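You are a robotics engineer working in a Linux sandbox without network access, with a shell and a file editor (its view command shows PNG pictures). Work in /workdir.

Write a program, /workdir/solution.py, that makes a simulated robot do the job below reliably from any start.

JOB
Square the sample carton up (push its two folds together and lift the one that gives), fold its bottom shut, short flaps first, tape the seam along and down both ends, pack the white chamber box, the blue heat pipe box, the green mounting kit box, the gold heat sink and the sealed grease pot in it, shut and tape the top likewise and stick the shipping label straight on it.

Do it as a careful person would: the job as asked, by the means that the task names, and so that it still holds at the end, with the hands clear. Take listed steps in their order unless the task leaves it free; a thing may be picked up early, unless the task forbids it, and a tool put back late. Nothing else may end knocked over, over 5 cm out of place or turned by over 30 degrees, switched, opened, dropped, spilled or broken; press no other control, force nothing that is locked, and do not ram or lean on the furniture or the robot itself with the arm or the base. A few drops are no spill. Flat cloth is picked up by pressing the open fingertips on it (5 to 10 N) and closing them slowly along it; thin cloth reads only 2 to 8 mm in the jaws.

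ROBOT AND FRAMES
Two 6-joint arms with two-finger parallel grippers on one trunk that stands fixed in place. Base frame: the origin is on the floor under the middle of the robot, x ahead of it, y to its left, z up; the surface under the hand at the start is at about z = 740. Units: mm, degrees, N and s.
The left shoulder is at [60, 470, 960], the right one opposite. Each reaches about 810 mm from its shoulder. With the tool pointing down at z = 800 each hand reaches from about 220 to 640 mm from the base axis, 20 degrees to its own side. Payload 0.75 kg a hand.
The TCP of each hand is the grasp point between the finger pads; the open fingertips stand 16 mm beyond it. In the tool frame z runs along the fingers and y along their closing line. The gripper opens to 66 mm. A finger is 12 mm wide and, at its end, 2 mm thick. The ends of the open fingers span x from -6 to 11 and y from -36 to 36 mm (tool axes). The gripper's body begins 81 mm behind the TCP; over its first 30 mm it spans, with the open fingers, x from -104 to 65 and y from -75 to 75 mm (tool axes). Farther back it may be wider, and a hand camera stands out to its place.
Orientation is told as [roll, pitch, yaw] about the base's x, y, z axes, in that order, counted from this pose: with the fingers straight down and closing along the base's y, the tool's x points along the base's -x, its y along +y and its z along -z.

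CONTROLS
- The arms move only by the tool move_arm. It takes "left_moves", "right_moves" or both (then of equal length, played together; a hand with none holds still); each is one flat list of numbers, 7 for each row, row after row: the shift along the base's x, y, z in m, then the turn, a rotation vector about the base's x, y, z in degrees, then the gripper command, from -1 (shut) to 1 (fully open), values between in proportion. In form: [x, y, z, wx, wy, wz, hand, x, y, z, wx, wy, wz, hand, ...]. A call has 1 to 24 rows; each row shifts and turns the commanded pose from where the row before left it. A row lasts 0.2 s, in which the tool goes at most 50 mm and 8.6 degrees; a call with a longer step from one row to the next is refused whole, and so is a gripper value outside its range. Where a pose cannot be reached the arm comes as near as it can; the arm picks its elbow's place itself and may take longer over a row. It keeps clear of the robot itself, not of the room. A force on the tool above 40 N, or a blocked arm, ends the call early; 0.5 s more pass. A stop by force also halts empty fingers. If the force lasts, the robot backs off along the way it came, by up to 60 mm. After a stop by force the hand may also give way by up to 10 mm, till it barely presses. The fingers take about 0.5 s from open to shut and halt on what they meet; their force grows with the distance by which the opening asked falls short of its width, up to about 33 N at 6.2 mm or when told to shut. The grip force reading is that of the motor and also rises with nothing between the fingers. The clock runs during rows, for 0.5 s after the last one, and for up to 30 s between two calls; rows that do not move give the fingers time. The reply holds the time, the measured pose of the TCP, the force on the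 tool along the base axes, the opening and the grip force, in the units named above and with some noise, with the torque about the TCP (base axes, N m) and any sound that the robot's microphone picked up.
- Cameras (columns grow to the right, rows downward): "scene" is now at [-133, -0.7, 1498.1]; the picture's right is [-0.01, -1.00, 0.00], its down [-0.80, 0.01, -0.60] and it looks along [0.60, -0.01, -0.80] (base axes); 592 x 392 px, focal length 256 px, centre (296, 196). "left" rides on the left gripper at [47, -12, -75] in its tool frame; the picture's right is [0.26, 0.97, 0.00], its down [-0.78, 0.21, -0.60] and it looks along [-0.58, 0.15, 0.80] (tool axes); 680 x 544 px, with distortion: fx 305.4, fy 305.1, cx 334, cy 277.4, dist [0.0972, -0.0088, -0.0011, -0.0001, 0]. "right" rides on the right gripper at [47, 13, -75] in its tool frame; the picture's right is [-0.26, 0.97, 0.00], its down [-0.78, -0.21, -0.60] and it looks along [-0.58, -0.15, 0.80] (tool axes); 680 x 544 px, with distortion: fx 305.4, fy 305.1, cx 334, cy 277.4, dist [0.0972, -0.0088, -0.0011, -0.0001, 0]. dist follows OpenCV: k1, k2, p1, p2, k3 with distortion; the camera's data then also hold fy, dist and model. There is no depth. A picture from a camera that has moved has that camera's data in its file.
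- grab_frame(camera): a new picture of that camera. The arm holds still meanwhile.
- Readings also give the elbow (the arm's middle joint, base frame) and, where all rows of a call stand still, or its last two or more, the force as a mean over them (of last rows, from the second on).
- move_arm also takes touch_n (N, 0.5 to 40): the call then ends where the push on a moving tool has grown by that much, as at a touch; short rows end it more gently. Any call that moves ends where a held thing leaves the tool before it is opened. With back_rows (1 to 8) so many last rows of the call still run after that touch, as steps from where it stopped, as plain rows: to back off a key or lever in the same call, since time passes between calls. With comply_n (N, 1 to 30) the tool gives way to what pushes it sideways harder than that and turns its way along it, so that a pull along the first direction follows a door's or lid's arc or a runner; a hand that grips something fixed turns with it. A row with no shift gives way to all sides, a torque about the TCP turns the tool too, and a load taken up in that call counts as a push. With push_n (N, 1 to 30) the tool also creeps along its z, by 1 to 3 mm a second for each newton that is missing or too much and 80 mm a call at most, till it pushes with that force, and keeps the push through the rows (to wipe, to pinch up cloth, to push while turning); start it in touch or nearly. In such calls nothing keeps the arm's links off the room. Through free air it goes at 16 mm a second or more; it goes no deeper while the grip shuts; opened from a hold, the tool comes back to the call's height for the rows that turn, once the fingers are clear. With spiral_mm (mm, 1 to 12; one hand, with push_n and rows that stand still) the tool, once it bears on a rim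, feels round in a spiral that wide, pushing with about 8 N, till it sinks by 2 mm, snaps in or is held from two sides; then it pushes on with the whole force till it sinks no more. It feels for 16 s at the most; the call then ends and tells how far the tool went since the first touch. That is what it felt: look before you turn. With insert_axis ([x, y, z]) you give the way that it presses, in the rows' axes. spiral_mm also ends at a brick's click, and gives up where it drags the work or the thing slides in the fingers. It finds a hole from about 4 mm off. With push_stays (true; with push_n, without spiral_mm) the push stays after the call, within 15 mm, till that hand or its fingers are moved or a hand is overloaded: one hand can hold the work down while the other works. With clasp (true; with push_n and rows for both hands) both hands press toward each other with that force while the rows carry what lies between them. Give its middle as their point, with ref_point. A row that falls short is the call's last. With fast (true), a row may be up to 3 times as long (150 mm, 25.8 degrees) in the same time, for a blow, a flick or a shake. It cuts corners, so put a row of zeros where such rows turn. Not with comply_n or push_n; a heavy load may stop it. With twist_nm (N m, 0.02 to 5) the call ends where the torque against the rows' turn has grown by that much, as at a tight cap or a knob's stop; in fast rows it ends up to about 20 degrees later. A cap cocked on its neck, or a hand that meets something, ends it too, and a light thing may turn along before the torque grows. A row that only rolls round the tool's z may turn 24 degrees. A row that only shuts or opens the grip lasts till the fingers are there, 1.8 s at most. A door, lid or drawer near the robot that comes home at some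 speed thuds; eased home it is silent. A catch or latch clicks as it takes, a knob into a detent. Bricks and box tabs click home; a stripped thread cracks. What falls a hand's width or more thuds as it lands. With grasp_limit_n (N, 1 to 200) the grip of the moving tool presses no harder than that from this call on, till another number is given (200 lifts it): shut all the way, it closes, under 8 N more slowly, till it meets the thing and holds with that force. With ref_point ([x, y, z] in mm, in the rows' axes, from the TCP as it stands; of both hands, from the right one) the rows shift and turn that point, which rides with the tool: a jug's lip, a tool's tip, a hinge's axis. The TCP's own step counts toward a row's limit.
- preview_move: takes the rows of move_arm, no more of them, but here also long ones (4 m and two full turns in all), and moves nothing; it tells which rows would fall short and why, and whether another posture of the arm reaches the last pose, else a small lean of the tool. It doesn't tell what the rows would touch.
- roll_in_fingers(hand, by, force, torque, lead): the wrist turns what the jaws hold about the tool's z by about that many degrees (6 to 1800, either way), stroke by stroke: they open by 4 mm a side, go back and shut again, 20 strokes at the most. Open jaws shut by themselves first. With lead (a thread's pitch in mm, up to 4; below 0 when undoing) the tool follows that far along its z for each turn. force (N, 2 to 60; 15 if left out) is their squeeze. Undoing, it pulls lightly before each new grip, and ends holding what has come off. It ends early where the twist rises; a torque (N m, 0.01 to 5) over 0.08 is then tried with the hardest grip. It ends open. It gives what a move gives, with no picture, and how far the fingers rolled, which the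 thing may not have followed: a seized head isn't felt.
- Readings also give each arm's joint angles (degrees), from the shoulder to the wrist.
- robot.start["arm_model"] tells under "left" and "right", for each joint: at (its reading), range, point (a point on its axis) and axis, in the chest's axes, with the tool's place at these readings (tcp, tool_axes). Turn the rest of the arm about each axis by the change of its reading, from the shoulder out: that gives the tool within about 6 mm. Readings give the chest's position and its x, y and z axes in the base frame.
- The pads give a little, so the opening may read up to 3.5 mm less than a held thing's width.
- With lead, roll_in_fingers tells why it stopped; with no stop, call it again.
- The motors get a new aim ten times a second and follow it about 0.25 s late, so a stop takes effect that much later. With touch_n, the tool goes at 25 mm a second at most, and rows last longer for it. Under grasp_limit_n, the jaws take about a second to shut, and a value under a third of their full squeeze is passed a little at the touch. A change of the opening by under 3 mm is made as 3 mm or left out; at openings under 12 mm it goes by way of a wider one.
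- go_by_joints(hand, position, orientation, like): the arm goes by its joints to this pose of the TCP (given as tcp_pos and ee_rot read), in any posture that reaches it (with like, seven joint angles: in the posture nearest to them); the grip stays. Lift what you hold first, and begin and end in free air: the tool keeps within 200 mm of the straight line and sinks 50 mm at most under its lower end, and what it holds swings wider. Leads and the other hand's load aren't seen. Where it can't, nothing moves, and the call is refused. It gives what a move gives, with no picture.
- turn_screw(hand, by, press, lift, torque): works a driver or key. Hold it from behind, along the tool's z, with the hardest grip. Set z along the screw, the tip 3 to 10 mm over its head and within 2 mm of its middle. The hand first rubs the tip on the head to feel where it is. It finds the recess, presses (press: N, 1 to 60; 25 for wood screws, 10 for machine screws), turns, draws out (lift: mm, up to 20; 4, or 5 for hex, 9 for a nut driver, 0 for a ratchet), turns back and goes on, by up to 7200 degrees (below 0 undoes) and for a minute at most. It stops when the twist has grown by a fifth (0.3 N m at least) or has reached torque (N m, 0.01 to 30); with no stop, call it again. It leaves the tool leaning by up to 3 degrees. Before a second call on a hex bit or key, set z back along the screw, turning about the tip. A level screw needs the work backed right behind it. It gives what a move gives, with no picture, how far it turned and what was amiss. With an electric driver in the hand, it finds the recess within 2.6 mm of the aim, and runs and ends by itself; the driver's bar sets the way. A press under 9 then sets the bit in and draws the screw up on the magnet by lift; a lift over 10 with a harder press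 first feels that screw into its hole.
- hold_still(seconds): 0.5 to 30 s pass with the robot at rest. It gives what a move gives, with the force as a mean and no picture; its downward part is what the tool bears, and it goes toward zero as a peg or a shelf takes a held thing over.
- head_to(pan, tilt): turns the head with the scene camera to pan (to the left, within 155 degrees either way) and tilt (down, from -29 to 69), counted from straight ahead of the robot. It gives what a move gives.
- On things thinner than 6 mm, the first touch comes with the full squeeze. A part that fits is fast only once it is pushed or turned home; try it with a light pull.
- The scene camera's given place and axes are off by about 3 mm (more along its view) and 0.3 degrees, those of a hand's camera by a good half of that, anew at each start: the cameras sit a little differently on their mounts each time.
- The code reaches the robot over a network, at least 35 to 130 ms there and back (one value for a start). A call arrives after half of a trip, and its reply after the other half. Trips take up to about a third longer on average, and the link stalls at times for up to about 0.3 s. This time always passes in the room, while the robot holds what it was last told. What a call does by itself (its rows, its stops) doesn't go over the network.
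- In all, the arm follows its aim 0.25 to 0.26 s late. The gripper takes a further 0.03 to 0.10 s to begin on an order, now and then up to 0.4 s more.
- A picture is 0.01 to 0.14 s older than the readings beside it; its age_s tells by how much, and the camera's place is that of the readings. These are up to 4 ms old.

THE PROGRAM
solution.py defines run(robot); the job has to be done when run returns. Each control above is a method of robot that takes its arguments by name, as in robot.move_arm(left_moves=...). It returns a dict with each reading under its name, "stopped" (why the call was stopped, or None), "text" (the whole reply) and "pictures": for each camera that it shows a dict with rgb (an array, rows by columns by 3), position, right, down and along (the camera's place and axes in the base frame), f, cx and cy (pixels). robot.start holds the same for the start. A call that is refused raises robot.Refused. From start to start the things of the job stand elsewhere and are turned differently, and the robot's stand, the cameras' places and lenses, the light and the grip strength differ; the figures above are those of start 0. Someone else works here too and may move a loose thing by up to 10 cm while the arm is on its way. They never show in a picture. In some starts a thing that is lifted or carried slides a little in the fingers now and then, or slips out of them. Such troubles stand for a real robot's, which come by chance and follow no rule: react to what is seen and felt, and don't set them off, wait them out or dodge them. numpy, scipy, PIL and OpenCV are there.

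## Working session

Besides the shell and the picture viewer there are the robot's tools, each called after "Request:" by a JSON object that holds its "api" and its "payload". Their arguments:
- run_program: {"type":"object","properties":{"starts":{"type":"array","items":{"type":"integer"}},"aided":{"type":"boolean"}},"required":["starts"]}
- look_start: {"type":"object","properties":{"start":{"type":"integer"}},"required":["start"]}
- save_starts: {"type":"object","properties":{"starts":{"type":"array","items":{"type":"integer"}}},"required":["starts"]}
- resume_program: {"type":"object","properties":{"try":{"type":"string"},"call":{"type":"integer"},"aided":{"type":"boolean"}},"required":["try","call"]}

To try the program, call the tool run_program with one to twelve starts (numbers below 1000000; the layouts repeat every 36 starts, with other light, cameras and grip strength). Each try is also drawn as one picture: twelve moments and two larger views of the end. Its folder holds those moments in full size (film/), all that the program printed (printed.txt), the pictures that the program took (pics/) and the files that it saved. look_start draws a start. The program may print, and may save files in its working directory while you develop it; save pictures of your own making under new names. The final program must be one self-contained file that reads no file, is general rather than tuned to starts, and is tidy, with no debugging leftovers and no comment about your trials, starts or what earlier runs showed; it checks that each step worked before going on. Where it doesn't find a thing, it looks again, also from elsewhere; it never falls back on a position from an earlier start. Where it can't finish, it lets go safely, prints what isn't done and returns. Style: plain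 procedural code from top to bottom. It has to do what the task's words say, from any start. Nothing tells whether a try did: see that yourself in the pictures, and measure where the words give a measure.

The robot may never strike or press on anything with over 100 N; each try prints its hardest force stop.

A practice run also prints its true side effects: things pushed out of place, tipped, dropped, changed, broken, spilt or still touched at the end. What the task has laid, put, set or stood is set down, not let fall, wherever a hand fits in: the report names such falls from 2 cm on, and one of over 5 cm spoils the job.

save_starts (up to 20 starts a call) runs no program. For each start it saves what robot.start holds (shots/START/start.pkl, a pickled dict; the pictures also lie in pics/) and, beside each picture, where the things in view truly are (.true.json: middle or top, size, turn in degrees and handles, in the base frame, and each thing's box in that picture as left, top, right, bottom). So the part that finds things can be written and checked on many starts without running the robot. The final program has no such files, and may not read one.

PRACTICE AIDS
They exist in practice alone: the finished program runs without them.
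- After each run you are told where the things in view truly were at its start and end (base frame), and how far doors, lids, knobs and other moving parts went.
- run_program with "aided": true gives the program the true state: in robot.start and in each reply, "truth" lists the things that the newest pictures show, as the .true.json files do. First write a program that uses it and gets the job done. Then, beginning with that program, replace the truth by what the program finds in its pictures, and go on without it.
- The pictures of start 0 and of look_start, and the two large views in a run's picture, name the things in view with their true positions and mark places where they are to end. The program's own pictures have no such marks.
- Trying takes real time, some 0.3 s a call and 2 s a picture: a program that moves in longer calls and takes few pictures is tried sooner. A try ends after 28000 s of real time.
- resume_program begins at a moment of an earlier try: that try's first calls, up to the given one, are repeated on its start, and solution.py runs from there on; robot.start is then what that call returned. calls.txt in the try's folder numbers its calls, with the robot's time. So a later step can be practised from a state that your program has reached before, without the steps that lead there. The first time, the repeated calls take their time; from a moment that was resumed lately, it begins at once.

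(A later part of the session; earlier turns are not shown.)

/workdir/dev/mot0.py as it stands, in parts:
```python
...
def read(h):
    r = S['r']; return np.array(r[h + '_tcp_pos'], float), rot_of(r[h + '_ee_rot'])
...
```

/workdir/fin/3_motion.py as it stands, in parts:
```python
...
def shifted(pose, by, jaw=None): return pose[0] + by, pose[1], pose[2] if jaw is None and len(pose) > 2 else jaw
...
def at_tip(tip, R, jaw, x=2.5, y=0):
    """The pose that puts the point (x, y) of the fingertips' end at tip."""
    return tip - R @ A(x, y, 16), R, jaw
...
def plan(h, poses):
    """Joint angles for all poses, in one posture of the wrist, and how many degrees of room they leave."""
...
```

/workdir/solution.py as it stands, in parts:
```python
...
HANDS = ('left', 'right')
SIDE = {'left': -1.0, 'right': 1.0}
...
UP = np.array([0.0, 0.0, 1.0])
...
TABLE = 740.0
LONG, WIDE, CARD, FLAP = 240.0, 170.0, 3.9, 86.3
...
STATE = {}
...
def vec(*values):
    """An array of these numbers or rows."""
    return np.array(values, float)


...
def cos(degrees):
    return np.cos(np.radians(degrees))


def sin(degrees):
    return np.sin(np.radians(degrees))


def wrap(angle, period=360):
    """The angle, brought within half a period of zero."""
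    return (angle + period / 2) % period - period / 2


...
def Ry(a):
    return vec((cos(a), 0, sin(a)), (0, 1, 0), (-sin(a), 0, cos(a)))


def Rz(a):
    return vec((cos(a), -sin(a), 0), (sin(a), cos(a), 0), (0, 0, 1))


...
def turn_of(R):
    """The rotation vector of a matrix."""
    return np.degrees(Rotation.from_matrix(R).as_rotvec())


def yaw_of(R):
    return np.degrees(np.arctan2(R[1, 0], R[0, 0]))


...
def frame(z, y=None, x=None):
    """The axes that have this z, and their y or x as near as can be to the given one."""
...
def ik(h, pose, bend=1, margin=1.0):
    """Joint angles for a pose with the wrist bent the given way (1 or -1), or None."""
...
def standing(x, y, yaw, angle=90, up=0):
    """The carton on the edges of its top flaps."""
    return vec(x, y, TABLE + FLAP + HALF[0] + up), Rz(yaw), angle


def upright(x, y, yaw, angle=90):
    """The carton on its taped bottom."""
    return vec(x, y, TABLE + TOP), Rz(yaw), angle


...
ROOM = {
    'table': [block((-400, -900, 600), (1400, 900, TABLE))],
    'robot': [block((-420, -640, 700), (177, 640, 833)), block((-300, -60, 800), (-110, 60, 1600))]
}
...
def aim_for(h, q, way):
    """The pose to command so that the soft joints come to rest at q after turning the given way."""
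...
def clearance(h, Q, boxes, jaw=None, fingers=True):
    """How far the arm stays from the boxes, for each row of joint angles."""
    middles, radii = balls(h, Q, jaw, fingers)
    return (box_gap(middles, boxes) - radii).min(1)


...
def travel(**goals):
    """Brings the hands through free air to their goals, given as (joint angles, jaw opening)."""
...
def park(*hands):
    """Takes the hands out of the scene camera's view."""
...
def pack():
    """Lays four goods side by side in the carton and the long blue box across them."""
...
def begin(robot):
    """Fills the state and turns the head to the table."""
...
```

View /workdir/runs/042_start35/film.png

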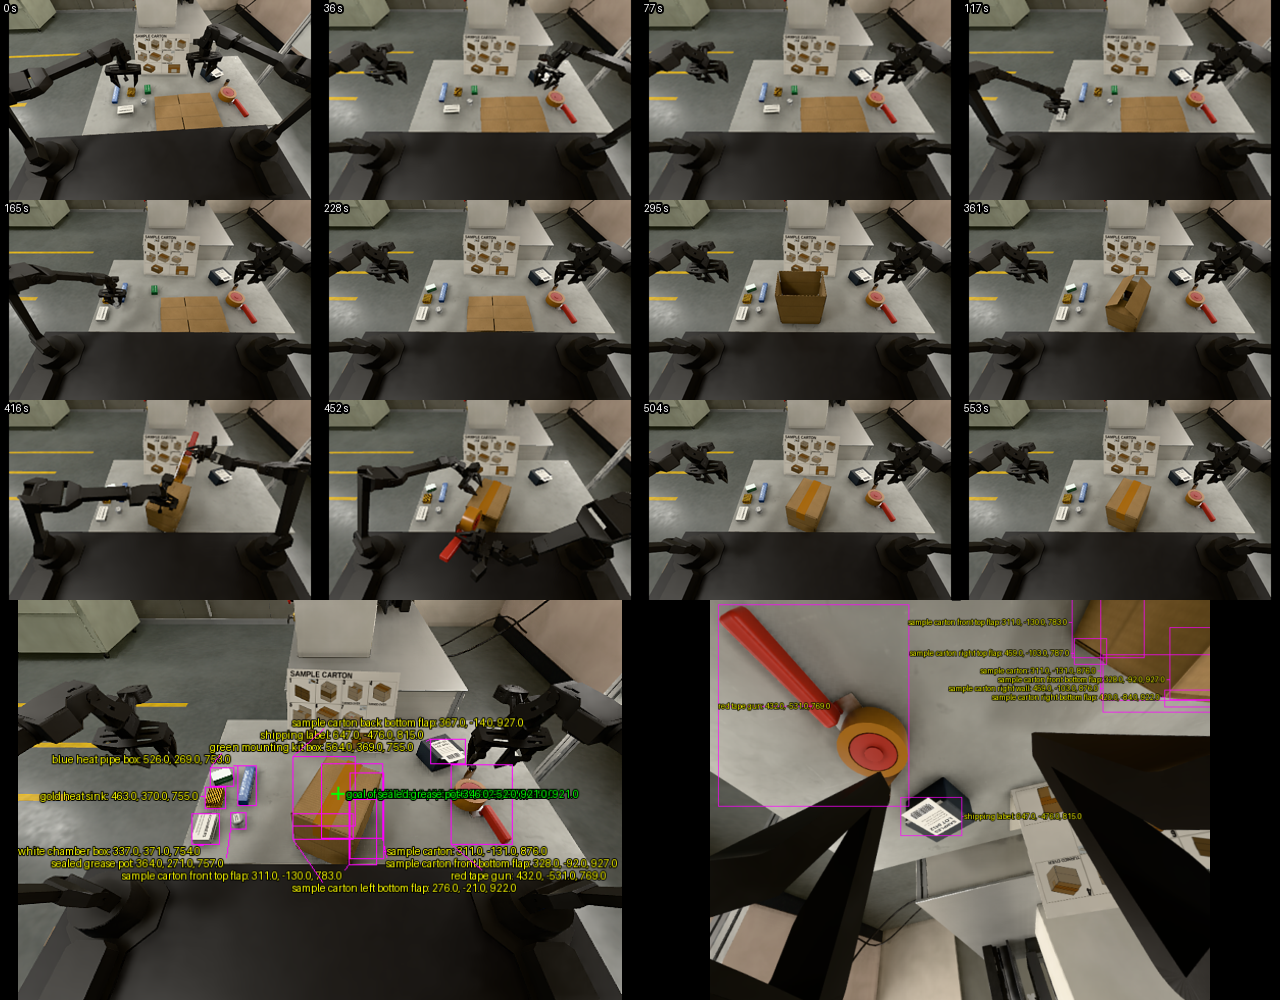

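```bash
cd /workdir && sed -n 1,125p fin/3_motion.py | cut -c1-260; cat dev/all.sh; ls runs/042_start35 runs/042_start35/pics | head -20
```

```text
PARKED = {h: A(SIDE[h] * 20, -25, 115, 0, 75, SIDE[h] * 20) for h in HANDS}
HAND_BALLS = A(*[(x, y, -96, 19) for x in (-11, 11) for y in (-62, -31, 0, 31, 62)], (-86, 0, -113, 27), (-60, 0, -112, 22), (-35, 0, -112, 20), (47, -10, -90, 21), (47, 10, -90, 21), (0, 0, -130, 37), (0, 0, -165, 37), (0, 0, -200, 37))
FINGER_BALLS = A((2.5, 2, 10, 6.5), (2.5, 4, -2, 8), (2.5, 6, -16, 10), (2.5, 8, -34, 13), (2.5, 12, -57, 18))
ROOM = {'table': [block((-400, -900, 600), (1400, 900, TABLE))], 'robot': [block((-420, -640, 700), (177, 640, 833)), block((-300, -60, 800), (-110, 60, 1600))]}
def mirrored(h): return A(SIDE[h], 1, 1, SIDE[h], 1, SIDE[h])
def read_joints(h): return np.delete(A(*S['reply'][h + '_joint angles']), 2) * mirrored(h)
def joints(h): return read_joints(h) + S['offset'][h]
def width(h): return float(S['reply'][h + '_width'])
def push(h): return float(S['reply'][h + '_force'][2])
def goal(h): return fk(h, S['goal'][h])
def lag(h):
    """How far the hand is from where it was sent."""
    read = A(*S['reply'][h + '_tcp_pos'])
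    return read + fk(h, joints(h))[0] - fk(h, read_joints(h))[0] - goal(h)[0]
def carry(h, middle=A(0, 0, 0), kg=0, balls=np.zeros((0, 4))):
    """Notes what a hand holds, in the tool's frame; with only h, that it is empty."""
    S['load'][h], S['held'][h] = (middle, kg), balls
def aim_for(h, q, way):
    """The pose to command so that the soft joints come to rest at q after turning the given way."""
    p, R, at, axes = chain(h, q); base, elbow, wrist = at[::2]; torque = np.zeros(6); load, kg = S['load'][h]
    masses = ((2, (base + elbow) / 2, 0.8), (3, elbow + 0.35 * (wrist - elbow), 0.32), (4, elbow + 0.85 * (wrist - elbow), 0.42), (6, p - R @ A(-10, 0, 125), 0.85), (6, p + R @ load, kg))
    for n, middle, mass in masses: torque[:n] += (np.cross((middle - at[:n]) / 1000, -9.81 * mass * UP) * axes[:n]).sum(1)
    sag = A(0, 0.177, 0.05, 0.17, 0.5, 0) * torque; friction = A(0.22, 0.68 + 0.074 * abs(torque[1]), 0.52, 0.3, 0.3, 0.22)
    p, R = fk(h, q - S['offset'][h] - sag + way * friction)
    return p + S['trim'][h], R
def take_stock(h):
    """After a stop the command lies about where the arm is."""
    S['goal'][h], S['way'][h], S['trim'][h] = joints(h), np.zeros(6), np.zeros(3)
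    S['aim'][h] = aim_for(h, S['goal'][h], 0); S['unsure'].add(h)
def jump(h, q):
    """Goes by the joints, also into the wrist's other posture, and so knows the command exactly."""
    S['trim'][h] = np.zeros(3); way = np.sign(q - S['goal'][h]); p, R = aim_for(h, q, way)
    like = np.insert((q - S['offset'][h]) * mirrored(h), 2, 0)
    S['reply'] = S['robot'].go_by_joints(hand=h, position=p.tolist(), orientation=rpy_of(R).tolist(), like=like.tolist())
    S['goal'][h], S['way'][h], S['aim'][h] = q, way, (p, R); S['unsure'].discard(h)
    if S['reply']['stopped']: take_stock(h); raise Trouble(S['reply']['stopped'])
def send(paths, pace):
    """Plays paths of (joint angles, jaw opening), at most pace mm a row. Tells at which entry it was stopped, or None."""
    rows = {h: [] for h in paths}; entry = []
    for i in range(max(len(path) for path in paths.values())):
        steps = {}
        for h, path in paths.items():
            q, jaw = path[min(i, len(path) - 1)]; change = q - S['goal'][h]
            S['way'][h] = np.where(np.abs(change) > 0.03, np.sign(change), S['way'][h]); S['goal'][h] = q
            if jaw is not None: S['jaw'][h] = jaw
            old, new = S['aim'][h], aim_for(h, q, S['way'][h]); S['aim'][h] = new
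            steps[h] = new[0] - old[0], turn_of(new[1] @ old[1].T)
        parts = int(max(max(np.linalg.norm(shift) / pace, np.linalg.norm(turn) / min(8.55, pace / 2.5)) for shift, turn in steps.values())) + 1
        for h, (shift, turn) in steps.items(): rows[h] += [[*shift / parts / 1000, *turn / parts, np.clip(S['jaw'][h] / 33 - 1, -1, 1)]] * parts
        entry += [i] * parts
    for first in range(0, len(entry), 24):
        S['reply'] = S['robot'].move_arm(**{h + '_moves': [float(v) for row in rows[h][first:first + 24] for v in row] for h in rows})
        S['sounds'] += re.findall(r'\b(rip|snap)\b', S['reply']['text'])
        if S['reply']['stopped'] or 'out of reach' in S['reply']['text']:
            for h in HANDS if S['reply']['stopped'] or 'other arm' in S['reply']['text'] else paths: take_stock(h)
            row = re.search(r'row (\d+)', S['reply']['stopped'] or '')
            return entry[min(first + (int(row[1]) - 1 if row else 23), len(entry) - 1)]
    return None
def play(paths, pace=49.5):
    """Plays the paths. A stop, which the joints' friction alone can cause, slackens both arms; then they go on once more, slowly."""
    both = {h: paths.get(h, [(S['goal'][h], None)]) for h in HANDS}; stop = send(paths, pace)
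    if stop is not None and not ('left the tool' in S['reply']['text'] and any(len(S['held'][h]) for h in paths)):
        stop = send({h: path[min(stop, len(path) - 1):] for h, path in both.items()}, min(pace, 9))
    need(stop is None, S['reply']['stopped'] or 'a pose was out of reach')
def solve(h, pose):
    q = ik(h, pose, np.sign(S['goal'][h][4]))
    need(q is not None, f'the {h} hand cannot reach {np.round(pose[0])}')
    return q
def track(pace=49.5, **ways):
    """Leads the hands through their poses. A pose is (place, axes, jaw opening or None)."""
    paths = {h: [(solve(h, pose), pose[2]) for pose in poses] for h, poses in ways.items()}
    for h, path in paths.items():
        need(np.abs(np.diff([S['goal'][h]] + [q for q, _ in path], axis=0)).max() < 50, f'the {h} wrist would have to turn over')
    play(paths, pace)
def line(a, b, n): return [(a[0] + (b[0] - a[0]) * t, turn_by(turn_of(b[1] @ a[1].T) * t) @ a[1], b[2]) for t in np.arange(1, n + 1) / n]
def rows_for(a, b, step): return int(max(np.linalg.norm(b[0] - a[0]) / step, np.linalg.norm(turn_of(b[1] @ a[1].T)) / min(8, step / 3))) + 1
def dense(poses, step=30): return poses[:1] + [pose for a, b in zip(poses, poses[1:]) for pose in line(a, b, rows_for(a, b, step))]
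def go(step=40, wait=0, **goals):
    """Leads the hands straight to their poses."""
    n = max(rows_for(goal(h), pose, step) for h, pose in goals.items())
    track(**{h: line(goal(h), pose, n) + [pose] * wait for h, pose in goals.items()})
def jaws(wait=4, **openings): play({h: [(S['goal'][h], opening)] * wait for h, opening in openings.items()})
def rest(seconds): S['reply'] = S['robot'].hold_still(seconds=seconds)
def settle(*hands):
    """In free air: trims the command by most of what the hand has missed its goal by."""
    for h in hands: S['trim'][h] = np.clip(S['trim'][h] - 0.8 * lag(h), -8, 8)
def shifted(pose, by, jaw=None): return pose[0] + by, pose[1], pose[2] if jaw is None and len(pose) > 2 else jaw
def backed(pose, by, jaw=None): return shifted(pose, -by * pose[1][:, 2], jaw)
def at_tip(tip, R, jaw, x=2.5, y=0):
    """The pose that puts the point (x, y) of the fingertips' end at tip."""
    return tip - R @ A(x, y, 16), R, jaw
def leaning(out, tilt):
    """The axes of a hand that points down and leans towards out, its wide side uppermost."""
    return frame(-out * sin(tilt) - UP * cos(tilt), x=out - 0.1 * UP)
def pressing(h, tip, bearing=False, spin=0):
    """The pose that puts the shut fingers' end on tip; bearing, it lies as much deeper as the arm gives under a light press."""
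    inward = (shoulder(h) - tip) * A(1, 1, 0); far = np.linalg.norm(inward); depth = bearing * (1.5 + (far / 220) ** 2)
    return at_tip(tip - depth * UP, leaning(unit(inward), np.interp(far, (250, 450, 600, 760), (-10, 5, 22, 50))) @ Rz(spin), 0, 8)
def touch(**poses):
    """Lowers the hands from just above their poses till they meet something. Tells for each how far above its pose that is."""
    height = dict.fromkeys(poses, 8); free = list(poses)
    go(step=7, wait=1, **{h: shifted(poses[h], height[h] * UP) for h in free}); loose = {h: (min(lag(h)[2], 2), push(h)) for h in poses}
    for _ in range(8):
        for h in free: height[h] -= 3
        go(wait=1, **{h: shifted(poses[h], height[h] * UP) for h in free}); free = [h for h in free if lag(h)[2] < loose[h][0] + 2 and push(h) < loose[h][1] + 16]
        if not free: return {h: height[h] + lag(h)[2] for h in poses}
    raise Trouble('the fingers met nothing')
def land(depth, *hands):
    """Lowers the hands, by depth at most, till what they hold stands on something. Tells how far they were sent."""
    def borne(): return np.mean([lag(h)[2] + push(h) / 4 for h in hands])
    start = {h: goal(h) for h in hands}; loose = borne(); down = 0
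    while down < depth and borne() < loose + 4:
        down += 3
        if send({h: [(solve(h, shifted(start[h], -down * UP)), None)] * 2 for h in hands}, 10) is not None: break
    return down
def turns(axis, degrees):
    M = np.zeros((len(degrees), 3, 3)); i, j = (axis + 1) % 3, (axis + 2) % 3
    M[:, axis, axis] = 1; M[:, i, i] = M[:, j, j] = cos(degrees); M[:, j, i] = sin(degrees); M[:, i, j] = -sin(degrees)
    return M
def balls(h, Q, jaw=None, fingers=True):
    """Balls that cover the arm and what it holds, for each row of joint angles: their middles and radii."""
    Q = np.atleast_2d(Q); finger = FINGER_BALLS + A(0, (S['jaw'][h] if jaw is None else jaw) / 2, 0, 0)
    R2 = turns(2, Q[:, 0]) @ turns(1, Q[:, 1]); R3 = R2 @ turns(1, Q[:, 2]); R6 = R3 @ turns(2, Q[:, 3]) @ turns(1, Q[:, 4]) @ turns(2, Q[:, 5])
    elbow = shoulder(h) + R2 @ A(59.55, 0, 300); wrist = elbow + 300 * R3[:, :, 2]
    own = np.vstack([HAND_BALLS] + [finger, finger * A(1, -1, 1, 1), S['held'][h]] * fingers)
#!/bin/bash
cd /workdir; export OMP_NUM_THREADS=1 OPENBLAS_NUM_THREADS=1; (timeout 570 python3 dev/sim.py ${1:-0:18} $3 > /tmp/s1.txt 2>&1 &  timeout 570 python3 dev/sim.py ${2:-18:36} $3 > /tmp/s2.txt 2>&1; wait); cat /tmp/s1.txt /tmp/s2.txt | grep -v "^{" | tr -d "'" | sed -E 's/ n[0-9]+ p[0-9]+//; s/ cpu[0-9]+//; s/ whL-?[0-9]+ goL-?[0-9]+ grL-?[0-9]+ poL-?[0-9]+ blL-?[0-9]+ / .. /; s/(..)L0\[[0-9,]+\]/\1/g'; date
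runs/042_start35:
calls.txt
film
film.png
pics
printed.txt
solution.py

runs/042_start35/pics:
000_left.json
000_left.png
000_right.json
000_right.png
000_scene.json
000_scene.png
005_scene.json
005_scene.png
009_left.json
009_left.png
012_left.json
```

```bash
cd /workdir && cat > /tmp/k.py <<'E'
import numpy as np, importlib.util
np.set_printoptions(precision=0, suppress=True, linewidth=200)
exec(open('/workdir/solution.py').read())
for (x,y,yaw) in [(346,-52,-24),(346,-52,-20),(345,10,-20),(340,-30,-20)]:
    p,R,_=standing(x,y,yaw); pack=(345,10,-20); end=upright(*pack); low=end[0][2]
    def hand(h, share, z, off=-8.5):
        normal, w = vec(0, -SIDE[h], 0), Ry(210) @ UP; lean = np.interp(share, (0, 1), (-12, 20))
        C = Rz(yaw_of(R) + wrap(pack[2] - yaw_of(R)) * share) @ Ry(-180 * share); middle = vec(*(p + (end[0] - p) * share)[:2], z)
        return at_tip(middle + C @ (normal * (WIDE / 2 + CARD / 2 + off) - 18 * UP), C @ frame(-normal * cos(lean) - w * sin(lean), x=-w), 66, np.interp(share, (0.2, 0.55), (-3, 8)))
    rising = [(0, p[2] + z) for z in (0, 25, 50)] + [(share, TABLE + 200) for share in np.linspace(0.02, 0.9, 21)]
    sinking = [(0.94, low + 125), (0.97, low + 95)] + [(1, low + z) for z in (65, 40, 26, 18)] + [(1, low + 18, 6), (1, low + 23, 25), (1, low + 145, 45)]
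    print(x,y,yaw)
    for h in HANDS:
        way=[shifted(hand(h, 0, p[2], 40), 90 * UP), hand(h, 0, p[2], 22)] + [hand(h, *state) for state in rising + sinking]
        Q,room=plan(h,way); print(h,round(room),way[0][0],Q[0],Q[1],Q[2],Q.min(0),Q.max(0))
E
python3 /tmp/k.py; grep -n "pack at'\] *=\|tape at\|'pack at'" fin/*.py | cut -c1-330; grep -n "^def steer" -A 22 fin/5_carton.py | cut -c1-300; sed -n 126,187p fin/3_motion.py | cut -c1-260
```

```text
346 -52 -24
left 17 [407.  76. 954.] [-27.  41.  80. -79.  87. -89.] [-29.  52.  79. -81.  84. -80.] [-32.  53.  78. -83.  82. -81.] [-32.  32.  78. -95.  80. -89.] [-20.  53.  90. -70.  93. 105.]
right 21 [ 291. -183.  954.] [ 30.   1. 153. 131.  61.  50.] [ 33.  27. 148. 141.  76.  33.] [ 37.  28. 143. 144.  73.  36.] [  30.    1.  129.  117.   48. -137.] [ 42.  32. 153. 154.  77.  50.]
346 -52 -20
left 20 [398.  80. 954.] [-27.  37.  88. -82.  84. -86.] [-29.  49.  86. -85.  81. -76.] [-32.  50.  85. -87.  78. -77.] [-32.  32.  81. -97.  77. -86.] [-20.  50.  93. -70.  92. 105.]
right 27 [ 300. -186.  954.] [ 26.   3. 149. 122.  63.  54.] [ 29.  28. 146. 132.  75.  36.] [ 33.  29. 141. 135.  72.  38.] [  26.    2.  129.  117.   48. -137.] [ 42.  32. 149. 148.  77.  54.]
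345 10 -20
left 22 [397. 142. 954.] [-20.  33.  95. -78.  88. -81.] [-22.  45.  94. -80.  85. -71.] [-26.  46.  94. -83.  82. -72.] [-27.  32.  83. -94.  80. -81.] [-20.  48.  99. -70.  93. 105.]
right 20 [ 299. -124.  954.] [ 39.   7. 143. 135.  57.  52.] [ 41.  29. 139. 143.  70.  38.] [ 44.  31. 133. 145.  66.  40.] [  36.    2.  129.  117.   48. -137.] [ 46.  32. 143. 155.  74.  52.]
340 -30 -20
left 22 [392. 102. 954.] [-25.  35.  92. -81.  85. -84.] [-27.  47.  91. -84.  82. -73.] [-31.  47.  90. -86.  79. -74.] [-31.  32.  82. -96.  78. -84.] [-20.  48.  96. -70.  92. 105.]
right 24 [ 294. -164.  954.] [ 32.   4. 148. 128.  61.  53.] [ 34.  28. 144. 137.  74.  36.] [ 38.  29. 139. 140.  70.  38.] [  32.    2.  129.  117.   48. -137.] [ 42.  32. 148. 151.  76.  53.]
fin/4_looking.py:106:    S['tape at'] = A(x, -50, -25); S['pack at'] = A(x - 5, 10, -25)
fin/5_carton.py:119:    if carton_near(S['tape at'], 15, 5): return
fin/5_carton.py:120:    way = between([S['carton'], (p + 10 * UP, R, angle), standing(*S['tape at'], up=10), standing(*S['tape at'], up=-1)]); ways = {}
fin/5_carton.py:131:    need(carton_near(S['tape at'], 25, 8), 'the carton did not turn with the hands')
fin/5_carton.py:149:        see_carton(standing, 90, 90); p, R, _ = S['carton']; end = upright(*S['pack at']); low = end[0][2]
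fin/5_carton.py:152:            C = Rz(yaw_of(R) + wrap(S['pack at'][2] - yaw_of(R)) * share) @ Ry(-180 * share); middle = A(*(p + (end[0] - p) * share)[:2], z)
fin/6_goods.py:86:            if len(waiting) < 10 and move_into(name, spot, upright(*S['pack at']), [h])[0] > 12: waiting.append((cost - spots[0][0], spot))
fin/6_goods.py:140:        names = names or [name for name in SIZES if move_into(name, S['things'][name][0], upright(*S['pack at']))[0] < 0 and move_aside(name, keep_out)[0] > 0]
116:def steer():
117-    """Takes the standing carton by its long flaps and turns it so that its seam suits the hand that tapes."""
118-    see_carton(standing, 0, 88); p, R, angle = S['carton']
119-    if carton_near(S['tape at'], 15, 5): return
120-    way = between([S['carton'], (p + 10 * UP, R, angle), standing(*S['tape at'], up=10), standing(*S['tape at'], up=-1)]); ways = {}
121-    def pinch(h, carton):
122-        hinge, axes = hinge_of(carton, long_wall(h))
123-        return hinge + axes @ A(25, 0, FLAP - 11), frame(-axes @ A(sin(42), 0, cos(42)), x=axes[:, 0]), None
124-    for h in HANDS:
125-        held = [pinch(h, state) for state in way]
126-        ways[h] = [shifted(backed(held[0], 15), 42 * UP, 56)] + held + [shifted(held[-1], 48 * UP, 56)]
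127-    reach(**ways); go(step=15, wait=1, **{h: poses[1] for h, poses in ways.items()}); jaws(left=0, right=0)
128-    track(**{h: poses[2:-1] + poses[-2:-1] for h, poses in ways.items()}); note_carton(way[-1], (0, 0), (88, 88))
129-    jaws(left=56, right=56); go(step=20, **{h: poses[-1] for h, poses in ways.items()})
130-    see_carton(standing, 0, 88)
131-    need(carton_near(S['tape at'], 25, 8), 'the carton did not turn with the hands')
132-def long_hand(h, fold, off=0, along=0):
133-    """The hand that pushes its long flap inward."""
134-    _, R, _ = S['carton']; tip = on_flap(long_wall(h), fold, np.interp(fold, (0, 90), (58, 50)), off) + along * R[:, 0]
135-    return at_tip(tip, leaning(-SIDE[h] * R[:, 1], np.interp(fold, (0, 90), (48, 42)) - 8 * SIDE[h]), 0, np.interp(fold, (35, 60), (-3, 8)))
136-def release_long(posture, along):
137-    """Holds the long flaps down till their creases have set, lets them rise, and checks that they stay over the short ones."""
138-    rest(4)
    hand = wrist[:, None] + (own[:, :3] + 199.7 * UP) @ R6.transpose(0, 2, 1)
    arm = [elbow + (wrist - elbow) * t for t in np.linspace(0, 0.86, 7)] + [shoulder(h) + (elbow - shoulder(h)) * t for t in (0.4, 0.6, 0.8)]
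    return np.concatenate([hand, np.stack(arm, 1)], 1), np.append(own[:, 3], [34] * 10)
def arms_gap(one, two): return (np.linalg.norm(one[0][:, :, None] - two[0][:, None], axis=-1) - one[1][:, None] - two[1]).min((1, 2))
def obstacles(*but): return [box for name, boxes in {**ROOM, **S['things']}.items() if name not in but for box in boxes]
def clearance(h, Q, boxes, jaw=None, fingers=True):
    middles, radii = balls(h, Q, jaw, fingers)
    return (box_gap(middles, boxes) - radii).min(1)
def route(h, end, beside, jaw):
    """Corners of a short way by the joints that keeps clear of all things and of the other arm at the angles beside."""
    start = S['goal'][h]; boxes = obstacles(); rival = balls(other(h), beside); dice = np.random.default_rng(1); weight = A(1, 1.2, 0.8, 0.4, 0.5, 0.3)
    def gaps(Q): return np.minimum(clearance(h, Q, boxes, jaw), arms_gap(balls(h, Q, jaw), rival) - 10)
    tight = np.minimum(gaps([start, end]) - 2, 25)
    def free(a, b):
        Q = np.linspace(a, b, int(np.abs(b - a) @ weight / 2.5) + 3)
        wanted = np.minimum(*(np.minimum(25, gap + 0.8 * np.abs(Q - q) @ weight) for gap, q in zip(tight, (start, end))))
        return np.all(gaps(Q) >= wanted)
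    if free(start, end): return [start, end]
    trees = [[[start]], [[end]]]
    for n in range(900):
        mine, theirs = trees[n % 2], trees[1 - n % 2]; root = mine[dice.integers(len(mine)) if n > 60 else 0]
        stray = A(SIDE[h] * -8, -22, 0, 0, 0, 0) + dice.normal(size=6) * A(16, 14, 20, 18, 18, 18)
        via = root[-1] + (theirs[0][0] - root[-1]) * dice.uniform(0, 0.7) * (n % 6 < 4) + min(1, 0.25 + n / 80) * stray * (1 if n % 6 < 4 else 0.3)
        via = np.clip(via, (-120, -70, 30, -170, -100, -170), (120, 65, 150, 170, 118, 170)); via[4] = np.sign(root[-1][4]) * max(22, abs(via[4]))
        if not free(root[-1], via): continue
        mine.append(root + [via])
        for mate in sorted(theirs, key=lambda way: np.abs(way[-1] - via) @ weight + 30 * len(way))[:3]:
            if free(via, mate[-1]): return (mine[-1] + mate[::-1])[::-1 if n % 2 else 1]
    raise Trouble(f'the {h} hand finds no free way')
def route_path(h, end, jaw, beside):
    """The route as a path whose entries are about one row apart."""
    stops = route(h, end, beside, max(S['jaw'][h], jaw or 0)); path = []; S['trim'][h] = np.zeros(3)
    for a, b in zip(stops, stops[1:]):
        poses = [fk(h, q) for q in np.linspace(a, b, 7)]
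        rows = max(max(np.linalg.norm(u[0] - v[0]) / 45, np.linalg.norm(turn_of(u[1] @ v[1].T)) / 7.8) for u, v in zip(poses, poses[1:]))
        path += [(q, jaw) for q in np.linspace(a, b, int(max(6 * rows, np.abs(b - a).max() / 12)) + 2)[1:]]
    return path + path[-1:]
def joint_paths(goals):
    """Paths on which both hands can go to their goals at the same time, or None."""
    if len(goals) < 2 or any(q[4] * S['goal'][h][4] <= 0 for h, (q, _) in goals.items()): return None
    paths = {h: route_path(h, *goals[h], PARKED[other(h)]) for h in HANDS}; rows = range(max(len(path) for path in paths.values()))
    gap = arms_gap(*(balls(h, [path[min(i, len(path) - 1)][0] for i in rows]) for h, path in paths.items()))
    return paths if gap.min() >= min(30, gap[0] - 2, gap[-1] - 2) else None
def travel_alone(h, end, jaw):
    path = route_path(h, end, jaw, S['goal'][other(h)]); bend = A(*[q[4] for q, _ in path]) * np.sign(S['goal'][h][4])
    if bend[-1] < 0:
        first, last = np.argmax(bend < 10), np.argmax(bend < max(-12, bend[-1] + 0.01))
        if first: play({h: path[:first]})
        jump(h, path[last][0]); path = path[last:]
    play({h: path})
def travel(**goals):
    """Brings the hands through free air to their goals, given as (joint angles, jaw opening)."""
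    def gap(h): return arms_gap(balls(h, goals[h][0]), balls(other(h), S['goal'][other(h)]))[0]
    paths = joint_paths(goals)
    if paths: play(paths)
    else:
        for h in sorted(goals, key=gap, reverse=True): travel_alone(h, *goals[h])
    for h in sorted(S['unsure'].intersection(goals)): jump(h, goals[h][0])
def park(*hands):
    away = [h for h in hands if np.abs(S['goal'][h] - PARKED[h]).max() > 4]
    if away: travel(**{h: (PARKED[h], None if len(S['held'][h]) else 66) for h in away})
    for h in sorted(S['unsure'].intersection(hands)): jump(h, PARKED[h])
```

```bash
cd /workdir && cp solution.py /tmp/final_v1.py && cat >> solution.py <<'E'


def run(robot):
    np.set_printoptions(precision=0, suppress=True, linewidth=200)
    begin(robot)
    park(*HANDS)
    h = 'right'
    for (x, y, yaw, off, up) in [(346,-52,-20,40,90),(346,-52,-24,22,0),(346,-52,-24,22,90),(346,-52,-24,30,90),(346,-52,-24,40,90),(340,-56,-27,40,90),(335,-60,-30,40,90),(340,-56,-27,22,0),(335,-60,-30,22,0),(325,-70,-33,22,0),(335,-60,-30,22,60), (335,-60,-30,30,30)]:
        p, R, _ = standing(x, y, yaw)
        normal, w = vec(0, -SIDE[h], 0), Ry(210) @ UP; lean = -12
        pose = shifted(at_tip(p + R @ (normal * (WIDE / 2 + CARD / 2 + off) - 18 * UP), R @ frame(-normal * cos(lean) - w * sin(lean), x=-w), 66, -3), up * UP)
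        q = ik(h, pose, 1)
        if 'went' not in STATE:
            travel(right=(q, 66)); STATE['went'] = 1
        old, new = STATE['aim'][h], aim_for(h, q, np.sign(q - STATE['goal'][h]))
        r = robot.preview_move(right_moves=[*map(float, (new[0] - old[0]) / 1000), *map(float, turn_of(new[1] @ old[1].T)), 1])
        print((x, y, yaw, off, up), q, r['text'][:420])
    print(robot.start['arm_model']['right'])
E
sed -n 100,110p fin/4_looking.py | cut -c1-300
```

```text
    note_carton(lying(*flat)); calibrate(scene, flat); before = S['carton'][0]; see_carton(lying)
    need(np.linalg.norm(S['carton'][0] - before) < 6, 'the carton was moved while the cameras were set')
    scene = look('scene'); S['things']['leaflet'] = find_leaflet(scene); S['near edge'], S['left edge'] = find_table(scene)
    seek(('gun', 'label', 'blue', 'green', 'white', 'gold', 'pot'), [scene], least=5)
    S['gun home'] = S['places']['gun']; x = max(345, S['near edge'] + 105)
    y = np.clip(S['places']['gun'][1] + 370, -120, 40); S['flat at'] = A(x + 5, y, -90); S['fold at'] = A(x + 5, max(y, 0), -90)
    S['tape at'] = A(x, -50, -25); S['pack at'] = A(x - 5, 10, -25)
```

Request:
{"api": "run_program", "payload": {"starts": [35], "aided": true}}

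```text
start 35: the program ran to its end; ended at 11 s after 17 calls; force stops 0; side effects: none; picture: runs/043_start35/film.png
truly, at the start (base frame, mm): sample carton middle [350.0, -123.0, 742.0], turned -89.0 degrees; white chamber box middle [373.0, 187.0, 754.0], turned 94.0 degrees; sample carton inside top [305.0, -124.0, 828.0], turned -89.0 degrees; blue heat pipe box middle [526.0, 269.0, 753.0], turned -1.0 degrees; green mounting kit box middle [547.0, 43.0, 755.0], turned -177.0 degrees; gold heat sink middle [530.0, 161.0, 755.0], turned 177.0 degrees; sealed grease pot middle [434.0, 71.0, 757.0], turned 58.0 degrees; shipping label middle [647.0, -476.0, 815.0], turned -67.0 degrees; sample carton back wall middle [352.0, -293.0, 752.0], turned to 178.0 degrees (shut 90.0, open 0.0); sample carton back top flap middle [446.0, -292.0, 752.0], turned to 0.0 degrees (shut 90.0, open 0.0); sample carton back bottom flap middle [259.0, -295.0, 752.0], turned to 0.0 degrees (shut 90.0, open 0.0); sample carton left wall middle [349.0, -88.0, 749.0], turned to 2.0 degrees (shut 90.0, open 0.0); sample carton front top flap middle [444.0, -122.0, 742.0], turned to 0.0 degrees (shut 90.0, open 0.0); sample carton front bottom flap middle [256.0, -125.0, 742.0], turned to 0.0 degrees (shut 90.0, open 0.0); sample carton left top flap middle [439.0, -87.0, 749.0], turned to 0.0 degrees (shut 90.0, open 0.0); sample carton left bottom flap middle [259.0, -90.0, 749.0], turned to 0.0 degrees (shut 90.0, open 0.0)
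truly, at the end (base frame, mm): sample carton middle [350.0, -123.0, 742.0], turned -89.0 degrees; white chamber box middle [373.0, 187.0, 754.0], turned 94.0 degrees; sample carton inside top [305.0, -124.0, 828.0], turned -89.0 degrees; blue heat pipe box middle [526.0, 269.0, 753.0], turned -1.0 degrees; green mounting kit box middle [547.0, 43.0, 755.0], turned -177.0 degrees; gold heat sink middle [530.0, 161.0, 755.0], turned 177.0 degrees; sealed grease pot middle [434.0, 71.0, 757.0], turned 58.0 degrees; shipping label middle [647.0, -476.0, 815.0], turned -67.0 degrees; sample carton back wall middle [352.0, -293.0, 752.0], turned to 178.0 degrees (shut 90.0, open 0.0); sample carton front bottom flap middle [256.0, -125.0, 742.0], turned to 0.0 degrees (shut 90.0, open 0.0); sample carton left wall middle [349.0, -88.0, 749.0], turned to 2.0 degrees (shut 90.0, open 0.0); sample carton back bottom flap middle [259.0, -295.0, 752.0], turned to 0.0 degrees (shut 90.0, open 0.0); sample carton left bottom flap middle [259.0, -90.0, 749.0], turned to 0.0 degrees (shut 90.0, open 0.0); sample carton front top flap middle [444.0, -122.0, 742.0], turned to 0.0 degrees (shut 90.0, open 0.0); sample carton back top flap middle [446.0, -292.0, 752.0], turned to 0.0 degrees (shut 90.0, open 0.0); sample carton left top flap middle [439.0, -87.0, 749.0], turned to 0.0 degrees (shut 90.0, open 0.0)
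truly, parts that move: sample carton back wall turns from 90 (shut) to 0 (open) degrees: 178 at the start, 178 to 178 on the way, 178 at the end; sample carton back top flap turns from 90 (shut) to 0 (open) degrees: 0 at the start, 0 to 0 on the way, 0 at the end; sample carton back bottom flap turns from 90 (shut) to 0 (open) degrees: 0 at the start, 0 to 0 on the way, 0 at the end; sample carton left wall turns from 90 (shut) to 0 (open) degrees: 2 at the start, 2 to 2 on the way, 2 at the end; sample carton front top flap turns from 90 (shut) to 0 (open) degrees: 0 at the start, 0 to 0 on the way, 0 at the end; sample carton front bottom flap turns from 90 (shut) to 0 (open) degrees: 0 at the start, 0 to 0 on the way, 0 at the end; sample carton left top flap turns from 90 (shut) to 0 (open) degrees: 0 at the start, 0 to 0 on the way, 0 at the end; sample carton left bottom flap turns from 90 (shut) to 0 (open) degrees: 0 at the start, 0 to 0 on the way, 0 at the end
[ 26.   3. 149. 122.  63.  54.] every row is in reach
(346, -52, -24, 22, 0) [ 33.  27. 148. 141.  76.  33.] every row is in reach
(346, -52, -24, 22, 90) [ 33.   3. 150. 134.  59.  50.] every row is in reach
(346, -52, -24, 30, 90) [ 32.   2. 151. 133.  60.  50.] every row is in reach
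(346, -52, -24, 40, 90) [ 30.   1. 153. 131.  61.  50.] every row is in reach
(340, -56, -27, 40, 90) [ 35.  -1. 156. 140.  59.  47.] every row is in reach
(335, -60, -30, 40, 90) [ 40.  -4. 159. 149.  58.  43.] every row is in reach
(340, -56, -27, 22, 0) [ 37.  27. 152. 148.  78.  31.] right hand would fall short: row 1 (row 1: the arm would meet the robot's body; short by 35.0 mm and 3.0 degrees; no clear posture reaches the last pose from here; it does with the tool turned by [8.0, -1.0, 13.0] degrees about the base axes)
(335, -60, -30, 22, 0) [ 42.  27. 154. 156.  81.  30.] right hand would fall short: row 1 (row 1: the arm would meet the robot's body; short by 43.0 mm and 5.0 degrees; no clear posture reaches the last pose from here; it does with the tool turned by [16.0, -2.0, 25.0] degrees about the base axes)
(325, -70, -33, 22, 0) [ 47.  27. 158. 164.  85.  29.] right hand would fall short: row 1 (row 1: the arm would meet the robot's body; short by 52.0 mm and 6.0 degrees; no clear posture reaches the last pose from here; it does with the tool turned by [16.0, -3.0, 25.0] degrees about the base axes)
(335, -60, -30, 22, 60) [ 42.   8. 156. 154.  65.  38.] every row is in reach
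(335, -60, -30, 30, 30) [ 41.  17. 157. 154.  75.  33.] right hand would fall short: row 1 (row 1: the arm would meet the robot's body; short by 20.0 mm and 3.0 degrees; no clear posture reaches the last pose from here; it does with the tool turned by [-14.0, 5.0, -4.0] degrees about the base axes)
{'at': [40.15, 5.5, 0.0, 83.48, -0.06, 91.65, 40.08], 'range': [[-175.0, 175.0], [-104.0, 70.0], [0.0, 0.0], [2.0, 178.0], [-175.0, 175.0], [-105.0, 126.0], [-175.0, 175.0]], 'point': [[60.0, -470.0, -48.1], [60.0, -470.0, 0.0], [60.0, -470.0, 0.0], [127.3, -413.2, 292.9], [280.1, -284.3, 296.5], [356.6, -219.8, 298.2], [355.7, -220.6, 193.5]], 'axis': [[0.0, 0.0, 1.0], [-0.6449, 0.7643, 0.0], [0.0, 0.0, 0.0], [-0.6449, 0.7643, 0.0], [0.7642, 0.6447, 0.0178], [-0.6448, 0.7643, -0.0011], [-0.0078, -0.0079, -0.9999]], 'slides': [False, False, False, False, False, False, False], 'tcp': [355.1, -221.4, 98.5], 'tool_axes': [[-1.0, -0.0004, 0.007], [-0.0005, 1.0, -0.0079], [-0.007, -0.0079, -0.9999]]}
```

```bash
cd /workdir && cp /tmp/final_v1.py solution.py && cat >> solution.py <<'E'


def run(robot):
    np.set_printoptions(precision=0, suppress=True, linewidth=200)
    begin(robot)
    park(*HANDS)
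    h = 'right'
    def pose_of(x, y, yaw, lean=-12, roll=210, fwd=0, up=0, off=22):
        p, R, _ = standing(x, y, yaw)
        normal, w = vec(0, -SIDE[h], 0), Ry(roll) @ UP
        return shifted(at_tip(p + R @ (normal * (WIDE / 2 + CARD / 2 + off) - 18 * UP + vec(fwd, 0, 0)), R @ frame(-normal * cos(lean) - w * sin(lean), x=-w), 66, -3), up * UP)
    travel(right=(ik(h, pose_of(346, -52, -20, up=90), 1), 66))
    for kw in ({}, dict(lean=-20), dict(lean=-28), dict(roll=195), dict(roll=180), dict(fwd=20), dict(up=18), dict(off=10), dict(lean=-20, roll=200)):
        out = []
        for place in ((346,-52,-24), (343,-54,-25.5), (340,-56,-27), (335,-60,-30), (325,-70,-33)):
            q = ik(h, pose_of(*place, **kw), 1)
            if q is None: out.append('none'); continue
            old, new = STATE['aim'][h], aim_for(h, q, np.sign(q - STATE['goal'][h]))
            r = robot.preview_move(right_moves=[*map(float, (new[0] - old[0]) / 1000), *map(float, turn_of(new[1] @ old[1].T)), 1])
            m = re.search(r'short by ([\d.]+)', r['text'])
            out.append(f"{m[1] if m else 'ok'}/{clearance(h, q, ROOM['robot'], 66)[0]:.0f}")
        print(kw, out)
E
for s in 38 65; do echo == $s; ls runs/042_start$s/pics/*right.png | xargs -n1 basename | tr '\n' ' '; done; grep -n "^def tape_shows" -A 6 fin/7_tape.py | cut -c1-300
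```

```text
== 38
000_right.png 030_right.png 033_right.png 037_right.png 042_right.png 046_right.png 065_right.png 069_right.png 146_right.png 238_right.png 244_right.png 248_right.png 271_right.png 274_right.png 280_right.png 290_right.png 295_right.png 297_right.png 299_right.png 301_right.png 327_right.png 336_right.png 341_right.png 346_right.png 369_right.png 372_right.png 378_right.png 386_right.png 390_right.png 393_right.png 395_right.png 397_right.png 422_right.png 431_right.png 436_right.png 440_right.png 463_right.png 466_right.png 472_right.png 480_right.png 485_right.png 487_right.png 489_right.png 492_right.png 517_right.png 587_right.png 651_right.png 656_right.png 660_right.png 683_right.png 686_right.png 692_right.png 701_right.png 705_right.png 707_right.png 709_right.png 711_right.png 732_right.png 737_right.png 738_right.png == 65
000_right.png 030_right.png 033_right.png 037_right.png 042_right.png 046_right.png 065_right.png 069_right.png 149_right.png 153_right.png 271_right.png 276_right.png 281_right.png 300_right.png 303_right.png 309_right.png 315_right.png 320_right.png 322_right.png 324_right.png 326_right.png 352_right.png 468_right.png 473_right.png 477_right.png 496_right.png 499_right.png 505_right.png 510_right.png 513_right.png 515_right.png 517_right.png 519_right.png 540_right.png 549_right.png 554_right.png 558_right.png 579_right.png 582_right.png 588_right.png 592_right.png 596_right.png 598_right.png 600_right.png 602_right.png 624_right.png 629_right.png 630_right.png 151:def tape_shows(cam, spots):
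152-    """By how much the seam is more orange than the card beside it, at these (x, z) of the carton."""
153-    p, R, _ = S['carton']; points = p + A(*[[(x, y, z) for y in range(-60, 61, 5)] for x, z in spots]) @ R.T
154-    share = np.median(sample(cam['share'], project(cam, points)), axis=0)
155-    return float(np.median(share[10:15]) - np.median(np.append(share[:5], share[-5:])))
156-def tape_gaps(posture):
157-    """The stretches of the seam on which no tape is seen."""
```

Request:
{"api": "run_program", "payload": {"starts": [35], "aided": true}}

```text
start 35: the program ran to its end; ended at 15 s after 49 calls; force stops 0; side effects: none; picture: runs/044_start35/film.png
truly, at the start (base frame, mm): sample carton middle [350.0, -123.0, 742.0], turned -89.0 degrees; white chamber box middle [373.0, 187.0, 754.0], turned 94.0 degrees; sample carton inside top [305.0, -124.0, 828.0], turned -89.0 degrees; blue heat pipe box middle [526.0, 269.0, 753.0], turned -1.0 degrees; green mounting kit box middle [547.0, 43.0, 755.0], turned -177.0 degrees; gold heat sink middle [530.0, 161.0, 755.0], turned 177.0 degrees; sealed grease pot middle [434.0, 71.0, 757.0], turned 58.0 degrees; shipping label middle [647.0, -476.0, 815.0], turned -67.0 degrees; sample carton back wall middle [352.0, -293.0, 752.0], turned to 178.0 degrees (shut 90.0, open 0.0); sample carton back top flap middle [446.0, -292.0, 752.0], turned to 0.0 degrees (shut 90.0, open 0.0); sample carton back bottom flap middle [259.0, -295.0, 752.0], turned to 0.0 degrees (shut 90.0, open 0.0); sample carton left wall middle [349.0, -88.0, 749.0], turned to 2.0 degrees (shut 90.0, open 0.0); sample carton front top flap middle [444.0, -122.0, 742.0], turned to 0.0 degrees (shut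 90.0, open 0.0); sample carton front bottom flap middle [256.0, -125.0, 742.0], turned to 0.0 degrees (shut 90.0, open 0.0); sample carton left top flap middle [439.0, -87.0, 749.0], turned to 0.0 degrees (shut 90.0, open 0.0); sample carton left bottom flap middle [259.0, -90.0, 749.0], turned to 0.0 degrees (shut 90.0, open 0.0)
truly, at the end (base frame, mm): sample carton middle [350.0, -123.0, 742.0], turned -89.0 degrees; white chamber box middle [373.0, 187.0, 754.0], turned 94.0 degrees; sample carton inside top [305.0, -124.0, 828.0], turned -89.0 degrees; blue heat pipe box middle [526.0, 269.0, 753.0], turned -1.0 degrees; green mounting kit box middle [547.0, 43.0, 755.0], turned -177.0 degrees; gold heat sink middle [530.0, 161.0, 755.0], turned 177.0 degrees; sealed grease pot middle [434.0, 71.0, 757.0], turned 58.0 degrees; shipping label middle [647.0, -476.0, 815.0], turned -67.0 degrees; sample carton left wall middle [349.0, -88.0, 749.0], turned to 2.0 degrees (shut 90.0, open 0.0); sample carton front bottom flap middle [256.0, -125.0, 742.0], turned to 0.0 degrees (shut 90.0, open 0.0); sample carton left bottom flap middle [259.0, -90.0, 749.0], turned to 0.0 degrees (shut 90.0, open 0.0); sample carton back wall middle [352.0, -293.0, 752.0], turned to 178.0 degrees (shut 90.0, open 0.0); sample carton back bottom flap middle [259.0, -295.0, 752.0], turned to 0.0 degrees (shut 90.0, open 0.0); sample carton front top flap middle [444.0, -122.0, 742.0], turned to 0.0 degrees (shut 90.0, open 0.0); sample carton left top flap middle [439.0, -87.0, 749.0], turned to 0.0 degrees (shut 90.0, open 0.0); sample carton back top flap middle [446.0, -292.0, 752.0], turned to 0.0 degrees (shut 90.0, open 0.0)
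truly, parts that move: sample carton back wall turns from 90 (shut) to 0 (open) degrees: 178 at the start, 178 to 178 on the way, 178 at the end; sample carton back top flap turns from 90 (shut) to 0 (open) degrees: 0 at the start, 0 to 0 on the way, 0 at the end; sample carton back bottom flap turns from 90 (shut) to 0 (open) degrees: 0 at the start, 0 to 0 on the way, 0 at the end; sample carton left wall turns from 90 (shut) to 0 (open) degrees: 2 at the start, 2 to 2 on the way, 2 at the end; sample carton front top flap turns from 90 (shut) to 0 (open) degrees: 0 at the start, 0 to 0 on the way, 0 at the end; sample carton front bottom flap turns from 90 (shut) to 0 (open) degrees: 0 at the start, 0 to 0 on the way, 0 at the end; sample carton left top flap turns from 90 (shut) to 0 (open) degrees: 0 at the start, 0 to 0 on the way, 0 at the end; sample carton left bottom flap turns from 90 (shut) to 0 (open) degrees: 0 at the start, 0 to 0 on the way, 0 at the end
{} ['ok/15', '12.0/6', '32.0/-3', '42.0/-19', '51.0/-39']
{'lean': -20} ['ok/21', 'ok/12', '18.0/4', '30.0/-13', '41.0/-30']
{'lean': -28} ['ok/32', 'ok/23', 'ok/14', '11.0/-1', '26.0/-12']
{'roll': 195} ['ok/26', 'ok/18', 'ok/9', '37.0/-7', '51.0/-28']
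{'roll': 180} ['ok/28', 'ok/25', 'ok/21', 'ok/5', 'none']
{'fwd': 20} ['ok/33', 'ok/24', 'ok/15', '29.0/-1', '44.0/-22']
{'up': 18} ['ok/15', '10.0/6', '20.0/-3', '28.0/-19', '37.0/-30']
{'off': 10} ['ok/19', 'ok/11', '21.0/3', '40.0/-13', '48.0/-33']
{'lean': -20, 'roll': 200} ['ok/26', 'ok/17', 'ok/8', '31.0/-8', '41.0/-30']
```

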